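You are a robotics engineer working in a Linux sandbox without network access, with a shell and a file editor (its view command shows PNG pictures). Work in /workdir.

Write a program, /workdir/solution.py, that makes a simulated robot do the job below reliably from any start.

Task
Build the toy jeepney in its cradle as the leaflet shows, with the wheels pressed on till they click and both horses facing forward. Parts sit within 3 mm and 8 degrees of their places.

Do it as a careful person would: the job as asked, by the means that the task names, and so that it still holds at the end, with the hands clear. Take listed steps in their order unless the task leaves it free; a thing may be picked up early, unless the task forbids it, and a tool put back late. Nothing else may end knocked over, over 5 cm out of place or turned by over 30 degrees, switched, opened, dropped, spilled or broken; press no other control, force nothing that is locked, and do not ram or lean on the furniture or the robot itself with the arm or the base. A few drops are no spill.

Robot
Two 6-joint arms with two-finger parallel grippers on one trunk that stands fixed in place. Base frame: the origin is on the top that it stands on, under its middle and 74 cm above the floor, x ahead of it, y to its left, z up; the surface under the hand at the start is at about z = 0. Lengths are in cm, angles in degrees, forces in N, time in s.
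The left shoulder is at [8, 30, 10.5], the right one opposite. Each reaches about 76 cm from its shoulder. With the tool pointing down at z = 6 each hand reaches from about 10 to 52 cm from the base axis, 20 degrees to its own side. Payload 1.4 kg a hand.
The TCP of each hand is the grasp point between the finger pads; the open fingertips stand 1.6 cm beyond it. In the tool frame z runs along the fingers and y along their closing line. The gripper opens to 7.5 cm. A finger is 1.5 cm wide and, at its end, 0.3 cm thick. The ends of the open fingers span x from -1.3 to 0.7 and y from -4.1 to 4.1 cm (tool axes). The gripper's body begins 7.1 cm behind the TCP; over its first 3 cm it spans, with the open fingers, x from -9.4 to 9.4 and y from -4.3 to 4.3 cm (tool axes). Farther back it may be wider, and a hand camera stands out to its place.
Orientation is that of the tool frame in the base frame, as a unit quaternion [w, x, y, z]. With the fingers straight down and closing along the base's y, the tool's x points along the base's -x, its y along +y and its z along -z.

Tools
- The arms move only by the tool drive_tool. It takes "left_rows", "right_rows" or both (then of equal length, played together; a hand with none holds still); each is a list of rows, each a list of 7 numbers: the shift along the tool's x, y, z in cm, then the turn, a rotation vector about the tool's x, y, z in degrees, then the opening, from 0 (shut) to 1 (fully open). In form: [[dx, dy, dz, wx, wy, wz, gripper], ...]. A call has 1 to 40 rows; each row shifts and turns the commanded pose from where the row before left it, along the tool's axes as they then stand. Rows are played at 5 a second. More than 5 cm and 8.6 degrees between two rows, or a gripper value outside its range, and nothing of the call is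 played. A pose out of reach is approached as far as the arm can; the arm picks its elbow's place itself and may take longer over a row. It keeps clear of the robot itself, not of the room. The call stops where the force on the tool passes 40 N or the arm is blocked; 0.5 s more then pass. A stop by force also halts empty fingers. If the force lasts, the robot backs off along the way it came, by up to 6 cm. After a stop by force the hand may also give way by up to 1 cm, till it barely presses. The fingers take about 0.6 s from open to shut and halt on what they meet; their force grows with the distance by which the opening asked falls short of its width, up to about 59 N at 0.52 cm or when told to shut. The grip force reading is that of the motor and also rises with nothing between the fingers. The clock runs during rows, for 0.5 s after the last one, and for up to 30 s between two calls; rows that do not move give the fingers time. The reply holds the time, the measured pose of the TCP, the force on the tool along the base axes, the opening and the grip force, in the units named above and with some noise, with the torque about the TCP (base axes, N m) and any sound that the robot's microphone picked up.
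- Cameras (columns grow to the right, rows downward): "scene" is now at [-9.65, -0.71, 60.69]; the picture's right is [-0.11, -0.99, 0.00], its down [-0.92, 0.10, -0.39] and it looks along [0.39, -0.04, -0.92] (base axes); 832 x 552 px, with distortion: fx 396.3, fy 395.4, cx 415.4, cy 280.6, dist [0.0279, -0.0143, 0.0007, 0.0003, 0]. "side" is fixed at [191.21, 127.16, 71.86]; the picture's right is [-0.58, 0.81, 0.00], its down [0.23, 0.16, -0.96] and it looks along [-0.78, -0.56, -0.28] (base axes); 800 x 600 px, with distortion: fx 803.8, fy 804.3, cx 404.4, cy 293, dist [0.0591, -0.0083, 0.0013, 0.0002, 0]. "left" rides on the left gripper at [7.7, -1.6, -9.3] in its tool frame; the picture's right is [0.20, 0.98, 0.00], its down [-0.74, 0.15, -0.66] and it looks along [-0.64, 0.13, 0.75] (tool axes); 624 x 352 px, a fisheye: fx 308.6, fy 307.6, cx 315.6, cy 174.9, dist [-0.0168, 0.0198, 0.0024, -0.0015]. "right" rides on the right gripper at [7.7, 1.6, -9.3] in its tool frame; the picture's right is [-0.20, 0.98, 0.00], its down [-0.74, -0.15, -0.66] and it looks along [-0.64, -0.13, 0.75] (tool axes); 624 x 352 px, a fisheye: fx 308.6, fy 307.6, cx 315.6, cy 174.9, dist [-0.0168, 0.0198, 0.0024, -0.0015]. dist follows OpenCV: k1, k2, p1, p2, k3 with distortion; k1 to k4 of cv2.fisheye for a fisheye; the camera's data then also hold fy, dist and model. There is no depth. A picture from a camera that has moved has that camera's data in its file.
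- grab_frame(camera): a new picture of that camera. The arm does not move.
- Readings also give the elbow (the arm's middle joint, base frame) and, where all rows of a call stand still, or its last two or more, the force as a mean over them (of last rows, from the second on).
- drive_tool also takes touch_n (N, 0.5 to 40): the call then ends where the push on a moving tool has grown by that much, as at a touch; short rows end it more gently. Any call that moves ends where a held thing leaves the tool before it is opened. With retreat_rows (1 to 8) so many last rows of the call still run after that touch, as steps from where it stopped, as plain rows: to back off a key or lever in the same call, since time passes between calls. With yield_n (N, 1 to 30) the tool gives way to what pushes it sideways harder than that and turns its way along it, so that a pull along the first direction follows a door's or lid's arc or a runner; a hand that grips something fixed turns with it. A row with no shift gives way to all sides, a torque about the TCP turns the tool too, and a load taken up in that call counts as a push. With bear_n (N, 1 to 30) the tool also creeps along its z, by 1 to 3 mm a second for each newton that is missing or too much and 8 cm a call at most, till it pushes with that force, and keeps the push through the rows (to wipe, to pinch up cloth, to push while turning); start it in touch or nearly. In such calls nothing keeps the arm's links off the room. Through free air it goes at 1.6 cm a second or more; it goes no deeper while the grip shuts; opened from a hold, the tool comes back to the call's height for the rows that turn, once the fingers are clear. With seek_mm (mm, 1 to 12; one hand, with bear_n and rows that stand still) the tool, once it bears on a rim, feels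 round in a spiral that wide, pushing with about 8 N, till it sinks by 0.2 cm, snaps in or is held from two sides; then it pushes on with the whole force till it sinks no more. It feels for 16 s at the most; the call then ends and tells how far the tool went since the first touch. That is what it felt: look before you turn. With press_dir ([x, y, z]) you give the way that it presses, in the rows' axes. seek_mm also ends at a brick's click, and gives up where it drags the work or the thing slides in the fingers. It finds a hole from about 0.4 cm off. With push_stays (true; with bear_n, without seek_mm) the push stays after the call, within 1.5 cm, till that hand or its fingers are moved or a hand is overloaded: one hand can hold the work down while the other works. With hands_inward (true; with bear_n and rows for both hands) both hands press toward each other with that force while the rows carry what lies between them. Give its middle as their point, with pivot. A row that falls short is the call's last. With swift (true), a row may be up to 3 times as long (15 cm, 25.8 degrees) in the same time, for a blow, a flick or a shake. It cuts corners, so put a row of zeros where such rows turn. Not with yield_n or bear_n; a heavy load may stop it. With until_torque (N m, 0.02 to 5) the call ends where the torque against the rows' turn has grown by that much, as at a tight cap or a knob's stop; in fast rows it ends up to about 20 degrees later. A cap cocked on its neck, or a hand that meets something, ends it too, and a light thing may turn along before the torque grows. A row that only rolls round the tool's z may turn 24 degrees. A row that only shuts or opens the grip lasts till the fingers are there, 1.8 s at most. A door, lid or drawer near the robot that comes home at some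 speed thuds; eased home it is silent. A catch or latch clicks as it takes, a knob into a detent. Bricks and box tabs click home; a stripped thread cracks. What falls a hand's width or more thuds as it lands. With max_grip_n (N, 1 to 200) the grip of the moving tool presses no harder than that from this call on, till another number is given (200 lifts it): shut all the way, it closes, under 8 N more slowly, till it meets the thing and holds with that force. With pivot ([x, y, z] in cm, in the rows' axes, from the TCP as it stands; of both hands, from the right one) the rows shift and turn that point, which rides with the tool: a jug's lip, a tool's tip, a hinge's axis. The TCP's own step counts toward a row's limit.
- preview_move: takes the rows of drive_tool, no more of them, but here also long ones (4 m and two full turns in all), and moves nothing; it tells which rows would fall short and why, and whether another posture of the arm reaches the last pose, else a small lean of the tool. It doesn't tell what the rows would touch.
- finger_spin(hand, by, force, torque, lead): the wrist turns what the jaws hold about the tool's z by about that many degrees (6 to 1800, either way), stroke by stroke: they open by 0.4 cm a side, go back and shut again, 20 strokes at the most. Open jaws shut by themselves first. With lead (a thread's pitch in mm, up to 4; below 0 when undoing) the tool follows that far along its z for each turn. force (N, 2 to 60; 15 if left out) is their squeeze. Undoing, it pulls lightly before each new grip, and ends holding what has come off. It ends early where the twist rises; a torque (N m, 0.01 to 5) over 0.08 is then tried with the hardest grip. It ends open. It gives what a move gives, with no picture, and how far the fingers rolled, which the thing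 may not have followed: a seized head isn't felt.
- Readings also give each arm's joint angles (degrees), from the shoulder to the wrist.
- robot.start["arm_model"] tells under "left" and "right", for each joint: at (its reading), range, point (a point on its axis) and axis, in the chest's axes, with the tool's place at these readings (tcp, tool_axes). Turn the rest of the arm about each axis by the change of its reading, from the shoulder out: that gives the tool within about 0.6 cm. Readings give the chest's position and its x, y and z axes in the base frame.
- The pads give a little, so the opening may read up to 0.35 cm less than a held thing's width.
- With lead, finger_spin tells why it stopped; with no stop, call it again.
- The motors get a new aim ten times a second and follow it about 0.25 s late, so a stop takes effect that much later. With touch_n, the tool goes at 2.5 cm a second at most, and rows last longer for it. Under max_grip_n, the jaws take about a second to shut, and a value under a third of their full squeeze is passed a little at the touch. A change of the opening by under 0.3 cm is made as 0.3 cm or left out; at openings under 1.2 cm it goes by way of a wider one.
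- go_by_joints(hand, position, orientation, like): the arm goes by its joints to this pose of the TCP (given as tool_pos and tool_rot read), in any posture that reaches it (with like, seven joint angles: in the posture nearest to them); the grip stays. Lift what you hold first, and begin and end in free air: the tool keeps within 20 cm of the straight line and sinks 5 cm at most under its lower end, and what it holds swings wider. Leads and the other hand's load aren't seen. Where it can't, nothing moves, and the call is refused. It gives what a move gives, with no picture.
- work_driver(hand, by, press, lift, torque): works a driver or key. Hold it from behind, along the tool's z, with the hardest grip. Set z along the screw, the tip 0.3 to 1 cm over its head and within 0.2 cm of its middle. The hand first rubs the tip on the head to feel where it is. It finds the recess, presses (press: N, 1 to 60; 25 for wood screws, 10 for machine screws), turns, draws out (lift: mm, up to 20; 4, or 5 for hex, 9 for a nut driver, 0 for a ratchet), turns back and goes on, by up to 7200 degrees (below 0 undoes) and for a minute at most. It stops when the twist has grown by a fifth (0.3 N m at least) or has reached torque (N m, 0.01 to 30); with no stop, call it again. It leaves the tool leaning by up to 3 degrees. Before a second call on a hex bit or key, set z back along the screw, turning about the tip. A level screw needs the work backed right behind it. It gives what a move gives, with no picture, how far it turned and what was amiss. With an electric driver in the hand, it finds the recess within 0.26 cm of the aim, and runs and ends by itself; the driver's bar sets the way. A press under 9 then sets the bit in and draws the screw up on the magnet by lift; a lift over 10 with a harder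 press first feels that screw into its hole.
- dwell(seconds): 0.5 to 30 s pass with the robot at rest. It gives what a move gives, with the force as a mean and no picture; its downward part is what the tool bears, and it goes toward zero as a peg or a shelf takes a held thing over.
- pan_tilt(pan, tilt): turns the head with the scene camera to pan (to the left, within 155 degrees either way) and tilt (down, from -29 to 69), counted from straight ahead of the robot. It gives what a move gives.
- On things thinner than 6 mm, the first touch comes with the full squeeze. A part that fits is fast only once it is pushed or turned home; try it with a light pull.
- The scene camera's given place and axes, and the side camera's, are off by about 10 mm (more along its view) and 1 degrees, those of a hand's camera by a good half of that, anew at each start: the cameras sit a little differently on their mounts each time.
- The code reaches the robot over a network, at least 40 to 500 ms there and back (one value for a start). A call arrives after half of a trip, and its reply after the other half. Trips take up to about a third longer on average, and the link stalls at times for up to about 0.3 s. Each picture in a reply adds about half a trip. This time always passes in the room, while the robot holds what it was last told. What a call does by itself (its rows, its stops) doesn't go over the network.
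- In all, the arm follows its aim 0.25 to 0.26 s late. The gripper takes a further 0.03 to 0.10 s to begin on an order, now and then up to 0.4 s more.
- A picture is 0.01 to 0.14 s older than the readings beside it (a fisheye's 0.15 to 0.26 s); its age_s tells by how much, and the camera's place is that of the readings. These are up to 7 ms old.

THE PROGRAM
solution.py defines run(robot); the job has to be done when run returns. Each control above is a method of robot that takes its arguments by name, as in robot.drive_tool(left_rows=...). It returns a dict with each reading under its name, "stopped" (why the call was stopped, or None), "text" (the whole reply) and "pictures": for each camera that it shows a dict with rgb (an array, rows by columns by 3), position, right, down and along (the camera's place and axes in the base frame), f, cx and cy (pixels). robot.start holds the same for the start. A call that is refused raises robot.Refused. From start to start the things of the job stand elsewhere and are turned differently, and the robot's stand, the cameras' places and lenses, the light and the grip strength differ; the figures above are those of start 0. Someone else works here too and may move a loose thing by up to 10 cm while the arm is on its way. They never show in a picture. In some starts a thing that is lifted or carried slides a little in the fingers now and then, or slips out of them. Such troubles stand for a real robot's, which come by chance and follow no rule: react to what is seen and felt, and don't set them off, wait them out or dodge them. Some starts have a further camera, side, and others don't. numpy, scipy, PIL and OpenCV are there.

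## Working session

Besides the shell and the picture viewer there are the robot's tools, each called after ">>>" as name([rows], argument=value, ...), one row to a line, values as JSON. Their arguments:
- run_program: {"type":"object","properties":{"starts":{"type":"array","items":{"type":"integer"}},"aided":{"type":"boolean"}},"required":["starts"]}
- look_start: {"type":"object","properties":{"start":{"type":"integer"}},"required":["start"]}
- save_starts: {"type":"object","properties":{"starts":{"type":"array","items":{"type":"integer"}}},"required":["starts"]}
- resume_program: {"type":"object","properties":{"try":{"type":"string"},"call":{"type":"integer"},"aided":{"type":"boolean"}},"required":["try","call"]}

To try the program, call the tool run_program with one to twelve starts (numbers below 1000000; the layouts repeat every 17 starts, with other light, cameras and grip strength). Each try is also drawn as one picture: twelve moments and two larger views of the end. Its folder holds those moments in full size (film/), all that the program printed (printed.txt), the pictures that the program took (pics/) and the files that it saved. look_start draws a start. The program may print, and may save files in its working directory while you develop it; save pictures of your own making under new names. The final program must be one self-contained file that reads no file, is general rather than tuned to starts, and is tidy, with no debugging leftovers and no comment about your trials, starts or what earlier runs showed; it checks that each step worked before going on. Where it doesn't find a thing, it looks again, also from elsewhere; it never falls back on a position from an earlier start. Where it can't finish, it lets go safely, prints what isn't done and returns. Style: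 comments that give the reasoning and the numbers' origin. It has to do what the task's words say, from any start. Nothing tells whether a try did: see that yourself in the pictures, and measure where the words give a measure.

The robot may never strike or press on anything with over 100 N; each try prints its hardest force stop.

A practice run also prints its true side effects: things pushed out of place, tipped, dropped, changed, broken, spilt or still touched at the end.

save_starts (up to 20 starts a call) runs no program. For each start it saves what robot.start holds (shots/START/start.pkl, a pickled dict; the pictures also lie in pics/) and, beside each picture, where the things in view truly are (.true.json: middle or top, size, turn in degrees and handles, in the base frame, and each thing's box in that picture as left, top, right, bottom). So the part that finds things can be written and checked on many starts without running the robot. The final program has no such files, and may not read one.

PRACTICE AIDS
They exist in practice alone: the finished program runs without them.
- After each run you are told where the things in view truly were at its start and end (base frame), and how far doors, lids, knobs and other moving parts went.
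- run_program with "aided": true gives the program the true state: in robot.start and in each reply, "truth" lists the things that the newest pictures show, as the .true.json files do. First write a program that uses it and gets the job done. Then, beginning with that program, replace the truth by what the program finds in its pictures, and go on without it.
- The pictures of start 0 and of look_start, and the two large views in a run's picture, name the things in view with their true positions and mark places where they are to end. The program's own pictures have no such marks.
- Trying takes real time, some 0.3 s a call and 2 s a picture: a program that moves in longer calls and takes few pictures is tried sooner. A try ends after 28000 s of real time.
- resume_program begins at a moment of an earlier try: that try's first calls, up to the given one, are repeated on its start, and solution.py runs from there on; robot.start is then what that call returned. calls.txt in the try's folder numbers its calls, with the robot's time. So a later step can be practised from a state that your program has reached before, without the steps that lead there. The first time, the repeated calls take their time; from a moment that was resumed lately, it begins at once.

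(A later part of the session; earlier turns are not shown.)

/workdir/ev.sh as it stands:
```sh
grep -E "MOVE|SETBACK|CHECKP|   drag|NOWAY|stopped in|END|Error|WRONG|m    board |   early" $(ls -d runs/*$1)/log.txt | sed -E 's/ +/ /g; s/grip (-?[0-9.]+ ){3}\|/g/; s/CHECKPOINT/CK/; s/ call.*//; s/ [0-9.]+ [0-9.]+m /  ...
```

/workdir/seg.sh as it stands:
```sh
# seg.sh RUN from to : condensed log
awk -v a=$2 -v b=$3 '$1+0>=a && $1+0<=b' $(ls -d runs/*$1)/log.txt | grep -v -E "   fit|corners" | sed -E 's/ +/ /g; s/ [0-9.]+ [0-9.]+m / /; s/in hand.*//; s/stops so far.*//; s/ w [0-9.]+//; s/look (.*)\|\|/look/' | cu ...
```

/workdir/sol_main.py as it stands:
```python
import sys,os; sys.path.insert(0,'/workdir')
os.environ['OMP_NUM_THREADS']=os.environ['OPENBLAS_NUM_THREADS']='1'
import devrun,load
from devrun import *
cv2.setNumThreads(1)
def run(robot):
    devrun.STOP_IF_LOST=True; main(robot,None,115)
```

>>> run_program(starts=[187,189,190,192,193,195,196,199,200,201,202,203], aided=true)

```text
start 187: the program ran to its end; ended at 852 s after 426 calls; force stops 0; side effects: none; picture: runs/022_start187/film.png
truly, at the start (base frame, cm): side panel middle [37.3, 23.8, 3.9], turned -50.0 degrees; toy horse middle [46.6, 14.0, 2.6], turned 40.0 degrees; toy bench middle [60.1, 12.7, 1.1], turned 65.0 degrees; side panel middle [8.5, -16.2, 3.9], turned -42.0 degrees; toy horse middle [18.1, -25.6, 2.6], turned -132.0 degrees; toy bench middle [59.3, 21.9, 1.1], turned -135.0 degrees; windscreen middle [40.7, 9.0, 3.9], turned -50.0 degrees; toy bonnet middle [39.5, 42.0, 2.0], turned -93.0 degrees; toy roof middle [-9.7, -25.1, 1.5], turned -150.0 degrees; route sign middle [36.2, 4.0, 1.3], turned -144.0 degrees; toy wheel middle [28.4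, 21.9, 3.0], turned -50.0 degrees; toy wheel middle [33.9, 15.4, 3.0], turned -50.0 degrees; toy wheel middle [10.6, -7.3, 3.0], turned 138.0 degrees; toy wheel middle [17.0, -13.0, 3.0], turned 138.0 degrees; parts board middle [36.8, 18.1, 0.8], turned -140.0 degrees; jeepney leaflet middle [43.5, -23.8, 13.3], turned -134.0 degrees
truly, at the end (base frame, cm): side panel middle [34.5, -1.1, 7.9], turned -44.0 degrees; toy horse middle [22.6, 8.0, 10.0], turned -45.0 degrees; toy bench middle [34.5, -3.3, 5.9], turned -44.0 degrees; side panel middle [29.5, -6.2, 7.9], turned -44.0 degrees; toy horse middle [20.3, 5.6, 10.0], turned -45.0 degrees; toy bench middle [31.8, -6.2, 5.9], turned 136.0 degrees; windscreen middle [25.9, 2.3, 7.9], turned -44.0 degrees; toy bonnet middle [22.8, 5.4, 6.8], turned -45.0 degrees; toy roof middle [31.4, -3.0, 11.9], turned -45.0 degrees; route sign middle [26.3, 1.9, 12.9], turned -45.0 degrees; toy wheel middle [26.3, 9.1, 3.0], turned -44.0 degrees; toy wheel middle [37.7, -2.1, 3.0], turned -44.0 degrees; toy wheel middle [19.1, 1.9, 3.0], turned 136.0 degrees; toy wheel middle [30.6, -9.3, 3.0], turned -44.0 degrees
The wheel is in place.
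The wheel is in place.
The wheel is in place.
The wheel is in place.
The bench is in place.
The bench is in place.
The windscreen is in place.
The bonnet is in place.
The panel is in place.
The panel is in place.
The roof is in place.
The sign is in place.
The horse is in place.
The horse is in place.
The jeepney is built.

start 189: the program ran to its end; ended at 776 s after 466 calls; force stops 0; side effects: none; picture: runs/022_start189/film.png
truly, at the start (base frame, cm): side panel middle [54.2, 37.0, 3.9], turned -44.0 degrees; toy horse middle [64.5, 28.2, 2.6], turned 46.0 degrees; toy bench middle [56.9, 12.0, 1.1], turned 158.0 degrees; side panel middle [21.6, 2.3, 3.9], turned -43.0 degrees; toy horse middle [31.0, -7.4, 2.6], turned -133.0 degrees; toy bench middle [76.0, 17.6, 1.1], turned -127.0 degrees; windscreen middle [59.2, 22.6, 3.9], turned -44.0 degrees; toy bonnet middle [74.8, 37.4, 2.0], turned 136.0 degrees; toy roof middle [18.6, -16.8, 1.5], turned -79.0 degrees; route sign middle [45.2, 25.2, 1.3], turned 67.0 degrees; toy wheel middle [45.6, 34.1, 3.0], turned -43.0 degrees; toy wheel middle [51.8, 28.3, 3.0], turned -43.0 degrees; toy wheel middle [23.9, 11.1, 3.0], turned 137.0 degrees; toy wheel middle [30.1, 5.3, 3.0], turned 137.0 degrees; jeepney chassis middle [43.2, 13.4, 3.8], turned -45.0 degrees; parts board middle [54.4, 31.3, 0.8], turned -134.0 degrees
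truly, at the end (base frame, cm): side panel middle [48.7, 13.0, 7.9], turned -44.0 degrees; toy horse middle [36.6, 22.0, 10.0], turned -45.0 degrees; toy bench middle [45.9, 8.0, 5.9], turned 136.0 degrees; side panel middle [43.7, 8.0, 7.9], turned -44.0 degrees; toy horse middle [34.3, 19.8, 10.0], turned -45.0 degrees; toy bench middle [48.6, 10.8, 5.9], turned 136.0 degrees; windscreen middle [40.0, 16.5, 7.9], turned -44.0 degrees; toy bonnet middle [36.9, 19.5, 6.8], turned -45.0 degrees; toy roof middle [45.5, 11.1, 11.9], turned -44.0 degrees; route sign middle [40.5, 16.1, 12.9], turned 136.0 degrees; toy wheel middle [40.4, 23.3, 3.0], turned -44.0 degrees; toy wheel middle [51.8, 12.1, 3.0], turned 136.0 degrees; toy wheel middle [33.3, 16.0, 3.0], turned 136.0 degrees; toy wheel middle [44.7, 4.8, 3.0], turned -44.0 degrees
The wheel is in place.
The wheel is in place.
The wheel is in place.
The wheel is in place.
The bench is in place.
The bench is in place.
The windscreen is in place.
The bonnet is in place.
The panel is in place.
The panel is in place.
The roof is in place.
The sign is in place.
The horse is in place.
The horse is in place.
The jeepney is built.

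start 190: the program ran to its end; ended at 1015 s after 544 calls; force stops 0; side effects: none; picture: runs/022_start190/film.png
truly, at the start (base frame, cm): side panel middle [58.2, 33.5, 3.9], turned -55.0 degrees; toy horse middle [66.6, 22.9, 2.6], turned 35.0 degrees; toy bench middle [79.4, 28.9, 1.1], turned -64.0 degrees; side panel middle [24.1, 1.7, 3.9], turned -45.0 degrees; toy horse middle [33.2, -8.3, 2.6], turned -135.0 degrees; toy bench middle [79.2, 47.6, 1.1], turned 165.0 degrees; windscreen middle [60.3, 18.4, 3.9], turned -55.0 degrees; toy bonnet middle [42.8, 55.9, 2.0], turned -21.0 degrees; toy roof middle [26.3, -17.3, 1.5], turned 121.0 degrees; route sign middle [33.5, 28.8, 1.3], turned -151.0 degrees; toy wheel middle [49.2, 32.3, 3.0], turned -55.0 degrees; toy wheel middle [54.1, 25.4, 3.0], turned -55.0 degrees; toy wheel middle [26.8, 10.4, 3.0], turned 135.0 degrees; toy wheel middle [32.8, 4.4, 3.0], turned 135.0 degrees; jeepney chassis middle [46.7, 16.9, 3.8], turned -45.0 degrees; parts board middle [57.3, 27.9, 0.8], turned -145.0 degrees
truly, at the end (base frame, cm): side panel middle [52.2, 16.6, 7.9], turned -45.0 degrees; toy horse middle [40.3, 25.6, 10.0], turned -45.0 degrees; toy bench middle [49.5, 11.5, 5.9], turned -45.0 degrees; side panel middle [47.3, 11.5, 7.9], turned -44.0 degrees; toy horse middle [38.0, 23.3, 10.0], turned -45.0 degrees; toy bench middle [52.2, 14.3, 5.9], turned 136.0 degrees; windscreen middle [43.6, 20.0, 7.9], turned -44.0 degrees; toy bonnet middle [40.6, 23.0, 6.8], turned -45.0 degrees; toy roof middle [49.1, 14.8, 11.9], turned -45.0 degrees; route sign middle [44.0, 19.7, 12.9], turned -45.0 degrees; toy wheel middle [44.0, 26.8, 3.0], turned -45.0 degrees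; toy wheel middle [55.4, 15.6, 3.0], turned -45.0 degrees; toy wheel middle [36.8, 19.5, 3.0], turned 135.0 degrees; toy wheel middle [48.3, 8.3, 3.0], turned -45.0 degrees
The wheel is in place.
Setback with the wheel: something is in the way.
Setback with the wheel: something is in the way of the wheel.
The wheel is in place.
The wheel is in place.
The wheel is in place.
The bench is in place.
The bench is in place.
The windscreen is in place.
The bonnet is in place.
The panel is in place.
The panel is in place.
The roof is in place.
The sign is in place.
The horse is in place.
The horse is in place.
The jeepney is built.

start 192: the program ran to its end; ended at 386 s after 214 calls; force stops 0; side effects: none; picture: runs/022_start192/film.png
truly, at the start (base frame, cm): side panel middle [51.8, 39.0, 3.9], turned -48.0 degrees; toy horse middle [61.3, 29.4, 2.6], turned 42.0 degrees; toy bench middle [36.6, 60.5, 1.1], turned -164.0 degrees; side panel middle [17.2, 9.4, 3.9], turned -46.0 degrees; toy horse middle [26.1, -0.8, 2.6], turned -136.0 degrees; toy bench middle [68.2, 43.1, 1.1], turned 90.0 degrees; windscreen middle [55.6, 24.3, 3.9], turned -48.0 degrees; toy bonnet middle [76.9, 56.3, 2.0], turned 143.0 degrees; toy roof middle [11.8, -11.7, 1.5], turned 21.0 degrees; route sign middle [20.8, 10.0, 2.1], turned -146.0 degrees; toy wheel middle [43.0, 36.9, 3.0], turned -48.0 degrees; toy wheel middle [48.6, 30.5, 3.0], turned -48.0 degrees; toy wheel middle [20.0, 18.0, 3.0], turned 134.0 degrees; toy wheel middle [25.9, 11.9, 3.0], turned 134.0 degrees; jeepney leaflet middle [61.1, 1.2, 13.3], turned -134.0 degrees; parts board middle [22.9, 9.3, 0.8], turned -136.0 degrees
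truly, at the end (base frame, cm): side panel middle [51.9, 39.0, 3.9], turned -48.0 degrees; toy horse middle [61.4, 29.4, 2.6], turned 42.0 degrees; toy bench middle [48.6, 17.8, 5.9], turned 135.0 degrees; side panel middle [17.2, 9.4, 3.9], turned -46.0 degrees; toy horse middle [26.1, -0.8, 2.6], turned -136.0 degrees; toy bench middle [45.9, 15.1, 5.9], turned -45.0 degrees; windscreen middle [40.2, 23.6, 7.9], turned -45.0 degrees; toy bonnet middle [79.3, 64.5, 2.0], turned 153.0 degrees; toy roof middle [11.8, -11.7, 1.5], turned 21.0 degrees; route sign middle [20.8, 10.0, 2.1], turned -146.0 degrees; toy wheel middle [40.5, 30.3, 3.0], turned -45.0 degrees; toy wheel middle [51.9, 19.0, 3.0], turned 135.0 degrees; toy wheel middle [33.4, 23.1, 3.0], turned 135.0 degrees; toy wheel middle [44.7, 11.8, 3.0], turned 135.0 degrees
The wheel is in place.
The wheel is in place.
The wheel is in place.
The wheel is in place.
The bench is in place.
The bench is in place.
The windscreen is in place.
Setback with the bonnet: the bonnet is not where it was.
Setback with the bonnet: there is no way to bring the bonnet to its place.
Setback with the bonnet: there is no way to bring the bonnet to its place.
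Setback with the bonnet: there is no way to bring the bonnet to its place.
Stopped, as there is no way to bring the bonnet to its place. Not in place: bonnet, panel, panel, roof, sign, horse, horse.

start 193: the program ran to its end; ended at 560 s after 362 calls; force stops 0; side effects: none; picture: runs/022_start193/film.png
truly, at the start (base frame, cm): side panel middle [43.6, 33.1, 3.9], turned -30.0 degrees; toy horse middle [55.6, 27.0, 2.6], turned 60.0 degrees; toy bench middle [70.7, 27.1, 1.1], turned 8.0 degrees; side panel middle [12.2, 10.8, 3.9], turned -57.0 degrees; toy horse middle [19.0, -0.9, 2.6], turned -147.0 degrees; toy bench middle [55.1, 49.6, 1.1], turned 39.0 degrees; windscreen middle [51.8, 20.3, 3.9], turned -30.0 degrees; toy bonnet middle [33.5, 50.9, 2.0], turned -78.0 degrees; toy roof middle [4.2, -12.1, 1.5], turned -141.0 degrees; route sign middle [56.6, 9.2, 1.3], turned 118.0 degrees; toy wheel middle [35.9, 28.3, 3.0], turned -30.0 degrees; toy wheel middle [43.2, 24.1, 3.0], turned -30.0 degrees; toy wheel middle [16.6, 18.8, 3.0], turned 123.0 degrees; toy wheel middle [21.2, 11.6, 3.0], turned 123.0 degrees; parts board middle [45.0, 27.6, 0.8], turned -120.0 degrees; jeepney chassis middle [36.1, 13.4, 3.8], turned -45.0 degrees
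truly, at the end (base frame, cm): side panel middle [41.6, 13.0, 7.9], turned -45.0 degrees; toy horse middle [29.6, 21.9, 10.0], turned -45.0 degrees; toy bench middle [41.5, 10.8, 5.9], turned -44.0 degrees; side panel middle [36.7, 7.9, 7.9], turned -44.0 degrees; toy horse middle [27.4, 19.7, 10.0], turned -45.0 degrees; toy bench middle [38.8, 8.1, 5.9], turned -44.0 degrees; windscreen middle [33.0, 16.5, 7.9], turned -44.0 degrees; toy bonnet middle [29.9, 19.4, 6.8], turned -45.0 degrees; toy roof middle [38.4, 11.1, 11.9], turned -44.0 degrees; route sign middle [33.4, 16.1, 12.9], turned 136.0 degrees; toy wheel middle [33.3, 23.2, 3.0], turned -44.0 degrees; toy wheel middle [44.7, 12.1, 3.0], turned -44.0 degrees; toy wheel middle [26.2, 16.0, 3.0], turned 136.0 degrees; toy wheel middle [37.6, 4.8, 3.0], turned 136.0 degrees; jeepney leaflet middle [51.3, -13.5, 13.3], turned -135.0 degrees
The wheel is in place.
The wheel is in place.
The wheel is in place.
The wheel is in place.
The bench is in place.
The bench is in place.
The windscreen is in place.
The bonnet is in place.
The panel is in place.
The panel is in place.
The roof is in place.
Setback with the sign: the sign is not where it was.
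The sign is in place.
The horse is in place.
The horse is in place.
The jeepney is built.

start 195: the program ran to its end; ended at 776 s after 430 calls; force stops 0; side effects: none; picture: runs/022_start195/film.png
truly, at the start (base frame, cm): side panel middle [58.0, 28.7, 3.9], turned -44.0 degrees; toy horse middle [68.3, 19.9, 2.6], turned 46.0 degrees; toy bench middle [68.1, 33.3, 1.1], turned 158.0 degrees; side panel middle [23.4, 2.5, 3.9], turned -56.0 degrees; toy horse middle [30.4, -9.0, 2.6], turned -146.0 degrees; toy bench middle [69.9, 48.1, 1.1], turned 2.0 degrees; windscreen middle [63.0, 14.3, 3.9], turned -44.0 degrees; toy bonnet middle [52.3, 53.6, 2.0], turned -52.0 degrees; toy roof middle [21.1, -23.9, 1.5], turned -36.0 degrees; route sign middle [14.3, -9.9, 1.3], turned -122.0 degrees; toy wheel middle [49.4, 25.9, 3.0], turned -43.0 degrees; toy wheel middle [55.5, 20.0, 3.0], turned -43.0 degrees; toy wheel middle [27.6, 10.6, 3.0], turned 124.0 degrees; toy wheel middle [32.4, 3.5, 3.0], turned 124.0 degrees; jeepney chassis middle [43.2, 13.4, 3.8], turned -45.0 degrees; parts board middle [58.1, 23.1, 0.8], turned -134.0 degrees
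truly, at the end (base frame, cm): side panel middle [48.7, 13.0, 7.9], turned -45.0 degrees; toy horse middle [36.7, 22.0, 10.0], turned -46.0 degrees; toy bench middle [48.6, 10.8, 5.9], turned 135.0 degrees; side panel middle [43.7, 8.0, 7.9], turned -45.0 degrees; toy horse middle [34.4, 19.8, 10.0], turned -45.0 degrees; toy bench middle [45.9, 8.0, 5.9], turned -45.0 degrees; windscreen middle [40.1, 16.4, 7.9], turned -45.0 degrees; toy bonnet middle [37.0, 19.5, 6.8], turned -45.0 degrees; toy roof middle [45.5, 11.1, 11.9], turned -45.0 degrees; route sign middle [40.4, 16.1, 12.9], turned -45.0 degrees; toy wheel middle [40.4, 23.3, 3.0], turned -45.0 degrees; toy wheel middle [51.8, 12.0, 3.0], turned -45.0 degrees; toy wheel middle [33.3, 16.1, 3.0], turned 135.0 degrees; toy wheel middle [44.7, 4.8, 3.0], turned -45.0 degrees
The wheel is in place.
The wheel is in place.
The wheel is in place.
The wheel is in place.
The bench is in place.
Setback with the bench: the bench sits in the fingers otherwise than planned.
The bench is in place.
The windscreen is in place.
The bonnet is in place.
The panel is in place.
The panel is in place.
The roof is in place.
The sign is in place.
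The horse is in place.
The horse is in place.
The jeepney is built.

start 196: the program ran to its end; ended at 1022 s after 569 calls; force stops 0; side effects: none; picture: runs/022_start196/film.png
truly, at the start (base frame, cm): side panel middle [53.4, 43.2, 3.9], turned -45.0 degrees; toy horse middle [63.5, 34.2, 2.6], turned 45.0 degrees; toy bench middle [61.0, 49.3, 1.1], turned -24.0 degrees; side panel middle [25.4, 7.4, 3.9], turned -26.0 degrees; toy horse middle [37.2, 0.7, 2.6], turned -116.0 degrees; toy bench middle [54.1, 21.7, 1.1], turned -42.0 degrees; windscreen middle [58.1, 28.7, 3.9], turned -45.0 degrees; toy bonnet middle [76.1, 41.0, 2.0], turned 29.0 degrees; toy roof middle [20.1, -15.9, 1.5], turned 46.0 degrees; route sign middle [15.5, 1.8, 1.3], turned 7.0 degrees; toy wheel middle [44.7, 40.5, 3.0], turned -45.0 degrees; toy wheel middle [50.8, 34.6, 3.0], turned -45.0 degrees; toy wheel middle [25.1, 16.4, 3.0], turned 154.0 degrees; toy wheel middle [32.7, 12.7, 3.0], turned 154.0 degrees; parts board middle [30.8, 9.2, 0.8], turned -116.0 degrees; jeepney leaflet middle [63.1, -1.8, 13.3], turned -137.0 degrees
truly, at the end (base frame, cm): side panel middle [48.7, 20.1, 7.9], turned -44.0 degrees; toy horse middle [36.8, 29.1, 10.0], turned -46.0 degrees; toy bench middle [48.7, 17.8, 5.9], turned -44.0 degrees; side panel middle [43.7, 15.0, 7.9], turned -45.0 degrees; toy horse middle [34.5, 26.8, 10.0], turned -45.0 degrees; toy bench middle [46.0, 15.1, 5.9], turned -44.0 degrees; windscreen middle [40.1, 23.5, 7.9], turned -44.0 degrees; toy bonnet middle [37.1, 26.5, 6.8], turned -45.0 degrees; toy roof middle [45.6, 18.2, 11.9], turned -45.0 degrees; route sign middle [40.6, 23.2, 12.9], turned 136.0 degrees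; toy wheel middle [40.4, 30.3, 3.0], turned -44.0 degrees; toy wheel middle [51.9, 19.1, 3.0], turned -44.0 degrees; toy wheel middle [33.3, 23.0, 3.0], turned 136.0 degrees; toy wheel middle [44.8, 11.8, 3.0], turned 136.0 degrees
The wheel is in place.
The wheel is in place.
The wheel is in place.
The wheel is in place.
The bench is in place.
The bench is in place.
The windscreen is in place.
The bonnet is in place.
The panel is in place.
The panel is in place.
Setback with the roof: a part slipped out of the fingers.
Setback with the roof: the roof does not sit right.
Setback with the roof: the roof does not lie right on the walls.
The panel is in place.
The roof is in place.
The sign is in place.
The horse is in place.
The horse is in place.
The jeepney is built.

start 199: the program ran to its end; ended at 2367 s after 1044 calls; force stops 0; side effects: none; picture: runs/022_start199/film.png
truly, at the start (base frame, cm): side panel middle [21.9, 52.7, 3.9], turned -3.0 degrees; toy horse middle [35.4, 52.7, 2.6], turned 87.0 degrees; toy bench middle [10.0, 68.9, 1.1], turned 137.0 degrees; side panel middle [24.7, 12.5, 3.9], turned 6.0 degrees; toy horse middle [38.2, 13.1, 2.6], turned -84.0 degrees; toy bench middle [21.3, 75.6, 1.1], turned -10.0 degrees; windscreen middle [35.0, 45.1, 3.9], turned -3.0 degrees; toy bonnet middle [28.2, 63.8, 2.0], turned -171.0 degrees; toy roof middle [15.3, -2.9, 1.5], turned 134.0 degrees; route sign middle [29.8, 4.7, 1.3], turned 129.0 degrees; toy wheel middle [17.2, 45.0, 3.0], turned -3.0 degrees; toy wheel middle [25.7, 44.5, 3.0], turned -3.0 degrees; toy wheel middle [19.7, 20.0, 3.0], turned -175.0 degrees; toy wheel middle [28.1, 20.9, 3.0], turned -175.0 degrees; jeepney leaflet middle [53.3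, 30.2, 13.3], turned -89.0 degrees; jeepney chassis middle [26.1, 35.0, 3.8], turned 0.0 degrees
truly, at the end (base frame, cm): side panel middle [30.3, 38.6, 7.9], turned 1.0 degrees; toy horse middle [12.4, 30.7, 0.4], turned -124.0 degrees; toy bench middle [31.7, 33.1, 5.9], turned 0.0 degrees; side panel middle [30.3, 31.5, 7.9], turned 0.0 degrees; toy horse middle [6.7, -2.7, 0.4], turned 39.0 degrees; toy bench middle [31.8, 37.0, 5.9], turned -179.0 degrees; windscreen middle [21.7, 35.0, 7.9], turned 0.0 degrees; toy bonnet middle [19.5, -25.8, 2.0], turned 119.0 degrees; toy roof middle [29.4, 35.2, 11.9], turned 0.0 degrees; route sign middle [22.3, 35.1, 12.9], turned -180.0 degrees; toy wheel middle [17.1, 40.0, 3.0], turned 1.0 degrees; toy wheel middle [33.1, 40.1, 3.0], turned 1.0 degrees; toy wheel middle [17.2, 29.8, 3.0], turned -180.0 degrees; toy wheel middle [33.2, 30.0, 3.0], turned -180.0 degrees; parts board middle [28.4, 16.8, 0.8], turned -85.0 degrees
The wheel is in place.
Setback with the wheel: something is in the way.
The wheel is in place.
The wheel is in place.
The wheel is in place.
The bench is in place.
The bench is in place.
The windscreen is in place.
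The bonnet is in place.
Setback with the panel: the panel does not sit right.
The panel is in place.
The panel is in place.
Setback with the roof: a part slipped out of the fingers.
The roof is in place.
The sign is in place.
The horse is in place.
Setback with the horse: the horse does not sit right.
The horse is in place.
Setback with the bonnet: the fingers did not close on the bonnet.
Setback with the bonnet: the fingers did not close on the bonnet.
Setback with the bonnet: no free way.
The bonnet is in place.
Setback with the bonnet: the fingers did not close on the bonnet.
Setback with the bonnet: the bonnet does not go into its place.
Setback with the horse: the bonnet does not sit right.
Setback with the horse: the bonnet does not come down to the table.
Setback with the horse: a part slipped out of the fingers.
Setback with the horse: a part slipped out of the fingers.
time up

start 200: the program ran to its end; ended at 1364 s after 603 calls; force stops 0; side effects: none; picture: runs/022_start200/film.png
truly, at the start (base frame, cm): side panel middle [50.8, 49.5, 3.9], turned -50.0 degrees; toy horse middle [60.0, 39.5, 2.6], turned 40.0 degrees; toy bench middle [65.9, 28.3, 1.1], turned -46.0 degrees; side panel middle [21.8, 11.1, 3.9], turned -39.0 degrees; toy horse middle [31.8, 2.0, 2.6], turned -129.0 degrees; toy bench middle [73.9, 51.6, 1.1], turned -48.0 degrees; windscreen middle [54.0, 34.6, 3.9], turned -50.0 degrees; toy bonnet middle [61.9, 51.9, 2.0], turned -129.0 degrees; toy roof middle [20.8, -14.3, 1.5], turned -141.0 degrees; route sign middle [25.7, 24.4, 0.4], turned 152.0 degrees; toy wheel middle [41.9, 47.6, 3.0], turned -50.0 degrees; toy wheel middle [47.3, 41.1, 3.0], turned -50.0 degrees; toy wheel middle [23.6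, 20.0, 3.0], turned 141.0 degrees; toy wheel middle [30.1, 14.7, 3.0], turned 141.0 degrees; parts board middle [50.3, 43.8, 0.8], turned -140.0 degrees; jeepney leaflet middle [62.1, -0.9, 13.3], turned -140.0 degrees
truly, at the end (base frame, cm): side panel middle [48.7, 20.0, 7.9], turned -45.0 degrees; toy horse middle [36.9, 29.2, 10.0], turned -46.0 degrees; toy bench middle [48.6, 17.8, 5.9], turned -45.0 degrees; side panel middle [43.7, 15.0, 7.9], turned -45.0 degrees; toy horse middle [34.6, 27.0, 10.0], turned -45.0 degrees; toy bench middle [45.9, 15.1, 5.9], turned -45.0 degrees; windscreen middle [40.1, 23.5, 7.9], turned -45.0 degrees; toy bonnet middle [37.1, 26.7, 6.8], turned -46.0 degrees; toy roof middle [45.6, 18.2, 11.9], turned -45.0 degrees; route sign middle [40.6, 23.2, 12.9], turned 135.0 degrees; toy wheel middle [40.6, 30.4, 3.0], turned -45.0 degrees; toy wheel middle [51.8, 19.0, 3.0], turned 135.0 degrees; toy wheel middle [33.4, 23.2, 3.0], turned 135.0 degrees; toy wheel middle [44.6, 11.8, 3.0], turned 135.0 degrees
The wheel is in place.
The wheel is in place.
The wheel is in place.
The wheel is in place.
The bench is in place.
Setback with the bench: the bench sits in the fingers otherwise than planned.
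The bench is in place.
The windscreen is in place.
The bonnet is in place.
The panel is in place.
Setback with the panel: the panel does not sit right.
The panel is in place.
The roof is in place.
The sign is in place.
The horse is in place.
The horse is in place.
Setback with the horse: the fingers did not close on the horse.
Setback with the horse: the fingers did not close on the horse.
The horse is in place.
The jeepney is built.

start 201: the program ran to its end; ended at 821 s after 439 calls; force stops 0; side effects: none; picture: runs/022_start201/film.png
truly, at the start (base frame, cm): side panel middle [45.5, 20.0, 3.9], turned -42.0 degrees; toy horse middle [56.0, 11.5, 2.6], turned 48.0 degrees; toy bench middle [42.0, 34.7, 1.1], turned 108.0 degrees; side panel middle [12.4, -13.2, 3.9], turned -51.0 degrees; toy horse middle [20.3, -24.2, 2.6], turned -141.0 degrees; toy bench middle [74.8, 18.1, 1.1], turned 46.0 degrees; windscreen middle [50.8, 5.8, 3.9], turned -42.0 degrees; toy bonnet middle [55.2, 37.7, 2.0], turned -130.0 degrees; toy roof middle [-9.0, -22.3, 1.5], turned -127.0 degrees; route sign middle [5.2, 8.2, 1.3], turned 6.0 degrees; toy wheel middle [36.9, 16.9, 3.0], turned -42.0 degrees; toy wheel middle [43.3, 11.2, 3.0], turned -42.0 degrees; toy wheel middle [16.0, -4.9, 3.0], turned 129.0 degrees; toy wheel middle [21.3, -11.5, 3.0], turned 129.0 degrees; parts board middle [45.8, 14.3, 0.8], turned -132.0 degrees; jeepney chassis middle [29.1, -0.8, 3.8], turned -45.0 degrees
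truly, at the end (base frame, cm): side panel middle [34.5, -1.2, 7.9], turned -44.0 degrees; toy horse middle [22.5, 7.9, 10.0], turned -44.0 degrees; toy bench middle [31.8, -6.1, 5.9], turned 135.0 degrees; side panel middle [29.5, -6.2, 7.9], turned -45.0 degrees; toy horse middle [20.3, 5.6, 10.0], turned -44.0 degrees; toy bench middle [34.5, -3.3, 5.9], turned -44.0 degrees; windscreen middle [26.0, 2.3, 7.9], turned -45.0 degrees; toy bonnet middle [22.9, 5.4, 6.8], turned -44.0 degrees; toy roof middle [31.4, -3.0, 11.9], turned -45.0 degrees; route sign middle [26.4, 2.0, 12.9], turned -45.0 degrees; toy wheel middle [26.3, 9.1, 3.0], turned -45.0 degrees; toy wheel middle [37.7, -2.1, 3.0], turned 135.0 degrees; toy wheel middle [19.1, 1.9, 3.0], turned 135.0 degrees; toy wheel middle [30.5, -9.3, 3.0], turned -45.0 degrees
The wheel is in place.
The wheel is in place.
The wheel is in place.
The wheel is in place.
The bench is in place.
The bench is in place.
The windscreen is in place.
The bonnet is in place.
The panel is in place.
The panel is in place.
Setback with the roof: the roof does not sit right.
Setback with the roof: the roof does not lie right on the walls.
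The roof is in place.
The sign is in place.
The horse is in place.
The horse is in place.
The jeepney is built.

start 202: the program ran to its end; ended at 719 s after 415 calls; force stops 0; side effects: none; picture: runs/022_start202/film.png
truly, at the start (base frame, cm): side panel middle [51.2, 40.7, 3.9], turned -41.0 degrees; toy horse middle [61.8, 32.3, 2.6], turned 49.0 degrees; toy bench middle [68.4, 41.9, 1.1], turned -179.0 degrees; side panel middle [17.0, 4.5, 3.9], turned -42.0 degrees; toy horse middle [26.5, -5.0, 2.6], turned -132.0 degrees; toy bench middle [28.9, 49.7, 1.1], turned -66.0 degrees; windscreen middle [56.7, 26.5, 3.9], turned -41.0 degrees; toy bonnet middle [56.5, 60.9, 2.0], turned -76.0 degrees; toy roof middle [14.6, -13.3, 1.5], turned 145.0 degrees; route sign middle [21.6, 33.3, 1.3], turned 145.0 degrees; toy wheel middle [42.7, 37.5, 3.0], turned -41.0 degrees; toy wheel middle [49.1, 31.9, 3.0], turned -41.0 degrees; toy wheel middle [19.1, 13.4, 3.0], turned 138.0 degrees; toy wheel middle [25.4, 7.7, 3.0], turned 138.0 degrees; jeepney leaflet middle [55.3, 0.7, 13.3], turned -140.0 degrees; parts board middle [22.6, 4.8, 0.8], turned -132.0 degrees
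truly, at the end (base frame, cm): side panel middle [41.6, 20.1, 7.9], turned -45.0 degrees; toy horse middle [29.6, 29.2, 10.0], turned -45.0 degrees; toy bench middle [41.6, 17.9, 5.9], turned 136.0 degrees; side panel middle [36.7, 15.0, 7.9], turned -44.0 degrees; toy horse middle [27.4, 26.9, 10.0], turned -44.0 degrees; toy bench middle [38.8, 15.0, 5.9], turned 136.0 degrees; windscreen middle [33.0, 23.5, 7.9], turned -44.0 degrees; toy bonnet middle [29.9, 26.6, 6.8], turned -44.0 degrees; toy roof middle [38.5, 18.2, 11.9], turned -44.0 degrees; route sign middle [33.5, 23.2, 12.9], turned 136.0 degrees; toy wheel middle [33.3, 30.3, 3.0], turned -44.0 degrees; toy wheel middle [44.8, 19.1, 3.0], turned -44.0 degrees; toy wheel middle [26.2, 23.0, 3.0], turned 136.0 degrees; toy wheel middle [37.7, 11.9, 3.0], turned 136.0 degrees; parts board middle [22.6, 4.8, 0.8], turned -132.0 degrees; jeepney leaflet middle [55.3, 0.7, 13.3], turned -140.0 degrees
The wheel is in place.
The wheel is in place.
The wheel is in place.
The wheel is in place.
The bench is in place.
The bench is in place.
The windscreen is in place.
The bonnet is in place.
The panel is in place.
The panel is in place.
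Setback with the roof: a part slipped out of the fingers.
The roof is in place.
The sign is in place.
The horse is in place.
The horse is in place.
The jeepney is built.

start 203: the program ran to its end; ended at 806 s after 503 calls; force stops 0; side effects: none; picture: runs/022_start203/film.png
truly, at the start (base frame, cm): side panel middle [56.3, 33.2, 3.9], turned -50.0 degrees; toy horse middle [65.5, 23.3, 2.6], turned 40.0 degrees; toy bench middle [61.4, 42.3, 1.1], turned 113.0 degrees; side panel middle [14.6, 5.5, 3.9], turned -29.0 degrees; toy horse middle [26.1, -1.7, 2.6], turned -119.0 degrees; toy bench middle [80.7, 30.8, 1.1], turned 3.0 degrees; windscreen middle [59.7, 18.3, 3.9], turned -50.0 degrees; toy bonnet middle [68.6, 51.9, 2.0], turned 37.0 degrees; toy roof middle [24.4, -22.9, 1.5], turned 77.0 degrees; route sign middle [60.6, 8.7, 1.3], turned -35.0 degrees; toy wheel middle [47.4, 31.3, 3.0], turned -50.0 degrees; toy wheel middle [52.9, 24.8, 3.0], turned -50.0 degrees; toy wheel middle [14.8, 14.6, 3.0], turned 151.0 degrees; toy wheel middle [22.2, 10.5, 3.0], turned 151.0 degrees; jeepney chassis middle [43.2, 13.4, 3.8], turned -45.0 degrees; parts board middle [55.8, 27.5, 0.8], turned -140.0 degrees
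truly, at the end (base frame, cm): side panel middle [48.7, 12.9, 7.9], turned -45.0 degrees; toy horse middle [36.8, 22.0, 10.0], turned -45.0 degrees; toy bench middle [45.9, 8.0, 5.9], turned 135.0 degrees; side panel middle [43.7, 7.9, 7.9], turned -45.0 degrees; toy horse middle [34.5, 19.6, 10.0], turned -45.0 degrees; toy bench middle [48.6, 10.6, 5.9], turned -45.0 degrees; windscreen middle [40.1, 16.4, 7.9], turned -45.0 degrees; toy bonnet middle [37.1, 19.4, 6.8], turned -45.0 degrees; toy roof middle [45.7, 11.1, 11.9], turned -45.0 degrees; route sign middle [40.7, 16.1, 12.9], turned 135.0 degrees; toy wheel middle [40.5, 23.2, 3.0], turned -45.0 degrees; toy wheel middle [51.8, 11.9, 3.0], turned 135.0 degrees; toy wheel middle [33.3, 16.0, 3.0], turned 135.0 degrees; toy wheel middle [44.7, 4.7, 3.0], turned 135.0 degrees
The wheel is in place.
The wheel is in place.
The wheel is in place.
The wheel is in place.
The bench is in place.
The bench is in place.
The windscreen is in place.
The bonnet is in place.
The panel is in place.
The panel is in place.
Setback with the roof: the roof does not sit right.
The roof is in place.
The sign is in place.
The horse is in place.
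The horse is in place.
The jeepney is built.
```

```bash
cd /workdir; touch STOPBG; pkill -f "while true; do echo"; awk 'NR%6==0' mem.txt | tr '\n' ';'; echo; sed -i 's/None,115/None,72/' sol_main.py; sed -E 's/The jeepney is built. //; s/Setback with the/!/g; s/robot [0-9]+s rss [0-9]+MB//' bg.txt | tr -d '\n' | sed -E 's/ ?(.{0,0})(10[0-9][0-9] (OK|MISSING))/ \2/g' | fold -w 4000 | head -c 7000
```

```text
sed: can't read bg.txt: No such file or directory
```

```bash
cd /workdir && bash ev.sh 022_start199 | fold -w 220 | head -n 20; echo;  bash ev.sh 022_start192 | fold -w 220 | head; grep -c . runs/022_start199/log.txt; grep -E "CHECKPOINT" runs/022_start199/log.txt | tr '\n' ' '
```

```text
[0] 20 wheel L 0.5 >chassis;[1] 43 windscreen L 9.0 >table; 49 board 0.04 ; 61 wheel L 0.9 >chassis; 103 ! something is in the way; 103 wheel L 3.5 sk 127 -126 2 >chassis;[2] 116 wheel L 1.2 >chassis;[3] 136 wheel L 0.9 
>chassis;[4] 156 bench L 0.3 >chassis;[5] 175 bench L 2.2 >chassis;[6] 199 windscreen L 1.0 >chassis;[7] 220 bonnet L 14.8 >table; 238 bonnet L 9.7 >chassis;NOWAY L [-48.18 39.43 65.37 66.63 0.84 -16.81] [ 36.89 -33.76 1
26.59 82.81 8.19 -51.95] cl;NOWAY L [-48.18 39.43 65.37 66.63 0.84 -16.81] [ 36.89 -33.76 126.59 82.81 8.19 -51.95] cl;[8] 265 early sign 0.00 0.00; 265 early horse 0.04 0.04; 265 early horse 0.04 0.04; 265 panel L 0.1 >
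chassis; 288 ! the panel does not sit right; 288 panel L 0.7 >chassis;[9] 308 panel L 0.1 >chassis;[10] 334 roof L 5.3 >table; 355 roof L 0.3 >chassis; 367 l rows 15 lag 0.00 0.00 0.00 | 0.0 0.0 0.0 F -0 0 -0 w 0.0 stopp
ed in row 5 (left han; 367 ! a part slipped out of the fingers; 375 roof L 1.5 >chassis;[11] 407 sign L 24.2 >table; 425 sign L 13.1 >table; 442 sign L 2.1 >roof;[12] 466 horse L 2.5 >bonnet;[13] 489 horse L 1.8 >bonnet;
 513 ! the horse does not sit right; 513 horse L 10.0 >bonnet;[14] 558 WRONG bonnet; 558 bonnet L 31.2 >chassis; 568 ! the fingers did not close on the bonnet; 568 bonnet L 32.1 >chassis; 576 ! the fingers did not close 
on the bonnet; 576 bonnet L 36.6 >chassis;NOWAY L [ 47.37 -25.28 128.43 85.46 -7.45 -40.68] [ 55.2 -19.13 121.87 86.96 -5.88 -34.16];NOWAY L [ 47.37 -25.28 128.43 85.46 -7.45 -40.68] [ 55.2 -19.13 121.87 86.96 -5.88 -34.
16];NOWAY L [ 47.37 -25.28 128.43 85.46 -7.45 -40.68] [ 55.2 -19.13 121.87 86.96 -5.88 -34.16]; 576 ! no free way; 576 bonnet L 38.2 >chassis; 603 WRONG bonnet; 603 bonnet L 39.6 >chassis; 612 ! the fingers did not close
 on the bonnet; 612 bonnet R 39.2 >chassis; 666 ! the bonnet does not go into its place;NOWAY R [ 78.36 38.47 83.12 -11.97 11.38 -2.91] [ 81.88 14.13 97.83 12.23 -1.79 -98.06] cl;NOWAY R [ 78.36 38.47 83.12 -11.97 11.38 
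-2.91] [ 81.88 14.13 97.83 12.23 -1.79 -98.06] cl; 672 WRONG horse; 672 bonnet R 20.2 sk -85 81 57 >table; 690 ! the bonnet does not sit right; 705 bonnet R 5.0 >table; 722 ! the bonnet does not come down >the table; 722
 bonnet R 5.0 sk -1 176 -1 >table; 733 bonnet L 5.7 >table; 754 bonnet R 6.7 sk 2 0 -5 >table; 776 bonnet R 5.0 >table; 797 bonnet R 5.0 >table; 821 bonnet R 5.0 >table; 840 bonnet R 5.0 >table; 862 bonnet R 5.0 >table; 
873 r rows 9 lag 0.00 0.00 0.00 | 0.0 0.0 0.0 F -1 -0 -0 w 0.0 stopped in row 6 (right ha; 873 ! a part slipped out of the fingers; 877 bonnet L 7.8 >table; 900 bonnet L 5.5 >table; 921 bonnet R 6.6 >table; 943 bonnet R 
6.6 >table; 964 bonnet L 5.7 >table; 985 bonnet L 5.5 >table; 997 l rows 9 lag 0.00 0.00 0.00 | 0.0 0.0 0.0 F -1 2 -0 w 0.0 stopped in row 8 (left hand; 997 ! a part slipped out of the fingers;1002 bonnet R 6.6 >table;10
24 bonnet R 6.6 >table;1044 bonnet R 6.6 >table;END real 6930.850095272064 cpu 1298.009871626;

[0] 29 wheel L 0.8 >chassis;[1] 49 wheel L 2.0 >chassis;[2] 72 wheel L 1.1 >chassis;[3] 91 wheel L 0.9 >chassis;[4] 114 drag 7.20 70.52 43.74 2.41 -8.56 2.78 0.00 0.60 -2.74 2.41 1.96 0.76 -0.19; 127 bench L 5.2 sk 16 0 
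-3 >chassis;[5] 147 bench L 0.8 >chassis;[6] 166 windscreen L 0.8 >chassis; 172 board 1.07 ;[7] 184 drag 6.07 76.23 54.79 4.91 -5.74 -6.93 0.00 -0.42 1.66 4.91 -0.38 -2.30 1.35; 186 ! the bonnet is not where it was; 190 
drag 1.09 73.22 65.38 3.88 -0.68 -8.97 0.00 4.58 3.02 3.89 1.85 -0.19 -0.51; 205 ! there is no way >bring the bonnet to its place; 209 ! there is no way >bring the bonnet to its place; 213 ! there is no way >bring the bo
nnet to its place;END real 1246.6087055206299 cpu 80.149125085;
1543
CHECKPOINT 0 call 20 CHECKPOINT 1 call 43 CHECKPOINT 2 call 116 CHECKPOINT 3 call 136 CHECKPOINT 4 call 156 CHECKPOINT 5 call 175 CHECKPOINT 6 call 199 CHECKPOINT 7 call 220 CHECKPOINT 8 call 265 CHECKPOINT 9 call 308 CHECKPOINT 10 call 328 CHECKPOINT 11 call 407 CHECKPOINT 12 call 459 CHECKPOINT 13 call 489 CHECKPOINT 14 call 552 
```

```bash
cd /workdir && cat mem.txt | head; pgrep -af "bg.sh|fake.py" | cut -c1-100; uptime; bash seg.sh 022_start199 500 580 200 | grep -v " rows " | cut -c1-190 | head -n 60; grep -E "^ *55[2-8] " runs/022_start199/log.txt | grep -v " rows " | sed -E 's/ +/ /g' | cut -c1-300
```

```text
bash: line 194: setsid: command not found
 15:39:26 up  8:26,  0 users,  load average: 0.12, 0.27, 0.32
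 501 look true -10.5 1.8 12.6 yaw -1 err -0.07 -0.14 -0.03
 503 look true -10.8 1.7 11.1 yaw -1 err -0.06 -0.10 -0.04
 504 hover 0.02 -0.01 0.99 | 0.1 0.1 -0.2 
 505 peck 0.06 -0.06 0.28 | 0.1 0.0 -0.1 aim 0.00 0.00 0.00 
 506 seated -0.03 -0.05 0.10 | -0.2 -0.2 0.6 
 506 seated -0.03 -0.05 0.10 | -0.2 -0.2 0.6 
 508 look true -10.7 1.7 10.0 yaw -1 err -0.04 -0.13 -0.09
 508 LEFT horse 0.00 0.00 0.00 | 0.0 0.0 0.0
 511 look true -10.7 1.7 10.0 yaw -1 err -1.19 -0.43 0.06
 511 LEFT horse -1.08 -0.29 0.15 | 0.5 -1.8 -0.7
 513 look true -10.7 1.7 10.0 yaw -1 err -2.07 -0.27 0.36
 513 LEFT horse -1.06 -0.26 0.18 | 0.4 -2.0 -0.7
 513 SETBACK the horse does not sit right
 513 MOVE horse left cost 10.0 grip -0.30 0.00 2.82 | 0.0 170.0 0.0 skew 0 0 0 to bonnet
 516 look true -10.7 1.7 10.0 yaw -1 err -0.91 -0.26 0.79
 519 look true -10.7 1.7 10.0 yaw -1 err -0.90 -0.26 0.82
 521 gripped 0.5 of 0.58 off 0.01 0.04 -0.04 | 0.0 0.1 -0.0
 523 look true -10.7 1.7 11.4 yaw -1 err -0.61 -0.16 0.65
 525 look true -10.2 1.7 11.9 yaw -1 err -0.52 -0.14 0.58
 527 look true -10.4 1.7 10.6 yaw -1 err -0.42 -0.21 0.53
 527 hover 0.01 -0.05 1.08 | 0.1 0.2 -0.1 
 528 peck -0.12 -0.08 0.77 | 0.0 0.1 0.6 aim 0.00 0.00 0.00 
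 529 peck -0.01 -0.04 0.82 | 0.1 -0.0 0.4 aim 0.07 0.03 -0.00 
 530 peck 0.16 0.00 0.86 | 0.2 -0.1 0.2 aim 0.13 0.07 -0.00 
 532 look true -10.2 1.9 10.7 yaw -1 err -0.41 -0.17 0.47
 535 hover -0.16 0.11 1.02 | 0.3 0.2 -0.3 
 536 peck -0.28 0.11 0.69 | 0.4 0.6 0.5 aim -0.05 0.15 0.00 
 537 peck -0.16 0.08 0.67 | 0.2 0.1 0.4 aim -0.01 0.09 0.00 
 538 peck 0.08 0.02 0.78 | -0.2 -0.2 0.1 aim 0.05 0.11 0.00 
 540 look true -10.1 2.1 10.9 yaw -1 err -0.44 -0.23 0.34
 543 hover 0.06 0.12 0.98 | -0.2 0.1 0.1 
 544 peck -0.08 0.04 0.62 | 0.2 0.1 0.1 aim 0.08 0.18 0.00 
 545 peck 0.15 0.22 0.73 | 0.1 -0.1 0.2 aim 0.06 0.23 0.00 
 546 peck -0.21 -0.10 0.37 | 0.0 -0.0 -0.2 aim -0.26 -0.11 0.00 
 547 seated -0.24 -0.14 0.20 | 0.1 -0.3 -0.2 
 547 seated -0.24 -0.14 0.20 | 0.1 -0.3 -0.2 
 549 look true -10.7 1.5 10.0 yaw 0 err -0.10 0.06 0.03
 549 LEFT horse 0.00 0.00 0.00 | 0.0 0.0 0.0
 552 look true -10.7 1.5 10.0 yaw 0 err -0.81 -0.31 0.27
 552 LEFT horse 0.03 0.07 0.12 | -0.9 0.7 -0.0
 554 look true -8.7 0.0 6.8 yaw 0 err -0.76 -0.18 0.07
 554 LEFT bonnet -0.64 -0.17 0.09 | 0.3 1.0 0.7
 556 look true -8.7 0.0 6.8 yaw 0 err -0.83 -0.04 0.12
 556 LEFT bonnet -0.69 -0.02 0.14 | 0.5 0.5 0.2
 558 look true -8.7 0.0 6.8 yaw 0 err -0.65 0.12 0.00
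 558 LEFT bonnet -0.51 0.15 0.02 | 0.7 0.6 0.4
 558 WRONG bonnet
 558 MOVE bonnet left cost 31.2 grip -1.79 1.35 4.97 | -122.0 122.0 10.7 skew 0 0 0 to chassis
 561 look true -8.7 0.0 6.8 yaw 0 err -0.27 0.24 -0.21
 563 look true -8.7 0.0 6.8 yaw 0 err -0.26 0.20 -0.20
 566 gripped 2.77 of 2.44 off 0.10 -0.01 -0.31 | 0.7 0.2 0.3
 568 look true -8.7 0.0 6.8 yaw 0 err -0.22 0.18 -0.21
 568 SETBACK the fingers did not close on the bonnet
 568 MOVE bonnet left cost 32.1 grip -1.79 -1.54 5.00 | 122.0 -122.0 10.7 skew 0 0 0 to chassis
 570 look true -8.7 0.0 6.8 yaw 0 err -0.21 0.05 -0.07
 572 look true -8.7 0.0 6.8 yaw 0 err -0.21 0.03 -0.05
 574 gripped 2.77 of 2.44 off 0.32 -0.05 -0.21 | 0.2 0.5 0.2
 576 look true -8.7 0.1 6.8 yaw 0 err -0.27 -0.12 -0.02
 576 SETBACK the fingers did not close on the bonnet
 576 MOVE bonnet left cost 36.6 grip -1.79 1.66 5.00 | 122.0 -122.0 10.7 skew 0 0 0 to chassis
 552 971.2 51.0m look hand 0.45/0.5/761, chassis! 0.20/1.3/133, bonnet 0.49/1.3/338, horse 0.59/0.9/47 || true -10.7 1.5 10.0 yaw 0 err -0.81 -0.31 0.27
 552 971.2 51.0m LEFT horse 0.03 0.07 0.12 | -0.9 0.7 -0.0
 552 971.2 51.0m corners 0.37 0.34 0.31 0.28 -0.13 0.09 -0.00 | 0.30 0.35 0.28 0.32 0.39 0.22 0.20 | 0.05 0.10
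 554 974.5 51.1m look hand 0.58/1.0/787, roof 0.55/2.4/650, chassis! 0.33/2.3/190, sign 0.65/0.8/83, bonnet 0.50/1.4/318, right board 0.69/3.8/440 || true -8.7 0.0 6.8 yaw 0 err -0.76 -0.18 0.07
 554 974.5 51.1m LEFT bonnet -0.64 -0.17 0.09 | 0.3 1.0 0.7
 554 974.5 51.1m corners 0.37 0.45 0.04 0.12 0.04 0.14 0.09 | 0.47 0.47 0.52 0.51 0.08 0.16 0.12 | -0.60 -0.18
 556 979.3 51.3m look hand 0.46/0.5/833, chassis 0.38/1.7/404, bonnet 0.49/2.5/318, right board 0.81/1.8/342 || true -8.7 0.0 6.8 yaw 0 err -0.83 -0.04 0.12
 556 979.3 51.3m LEFT bonnet -0.69 -0.02 0.14 | 0.5 0.5 0.2
 556 979.3 51.3m corners 0.40 0.53 0.23 0.35 0.07 0.08 0.03 | 0.21 0.23 0.19 0.21 0.06 0.08 0.08 | -0.67 -0.04
 558 983.8 51.4m look hand 0.48/0.7/664, roof 0.70/1.6/1017, wheel 0.38/5.3/454, panel 0.43/2.1/288, chassis! 0.34/1.9/250, windscreen 0.60/0.4/77, sign! 0.07/0.2/67, bonnet 0.49/1.4/400, right board 0.80/2.6/156 || true -8.7 0.0 6.8 yaw 0 err -0.65 0.12 0.00
 558 983.8 51.4m LEFT bonnet -0.51 0.15 0.02 | 0.7 0.6 0.4
 558 983.8 51.4m corners 0.06 0.26 -0.15 0.04 0.11 0.09 0.06 | 0.13 0.14 0.11 0.13 0.04 0.05 0.07 | -0.49 0.12
 558 983.8 51.4m WRONG bonnet
 558 983.8 51.6m MOVE bonnet left cost 31.2 grip -1.79 1.35 4.97 | -122.0 122.0 10.7 skew 0 0 0 to chassis
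```

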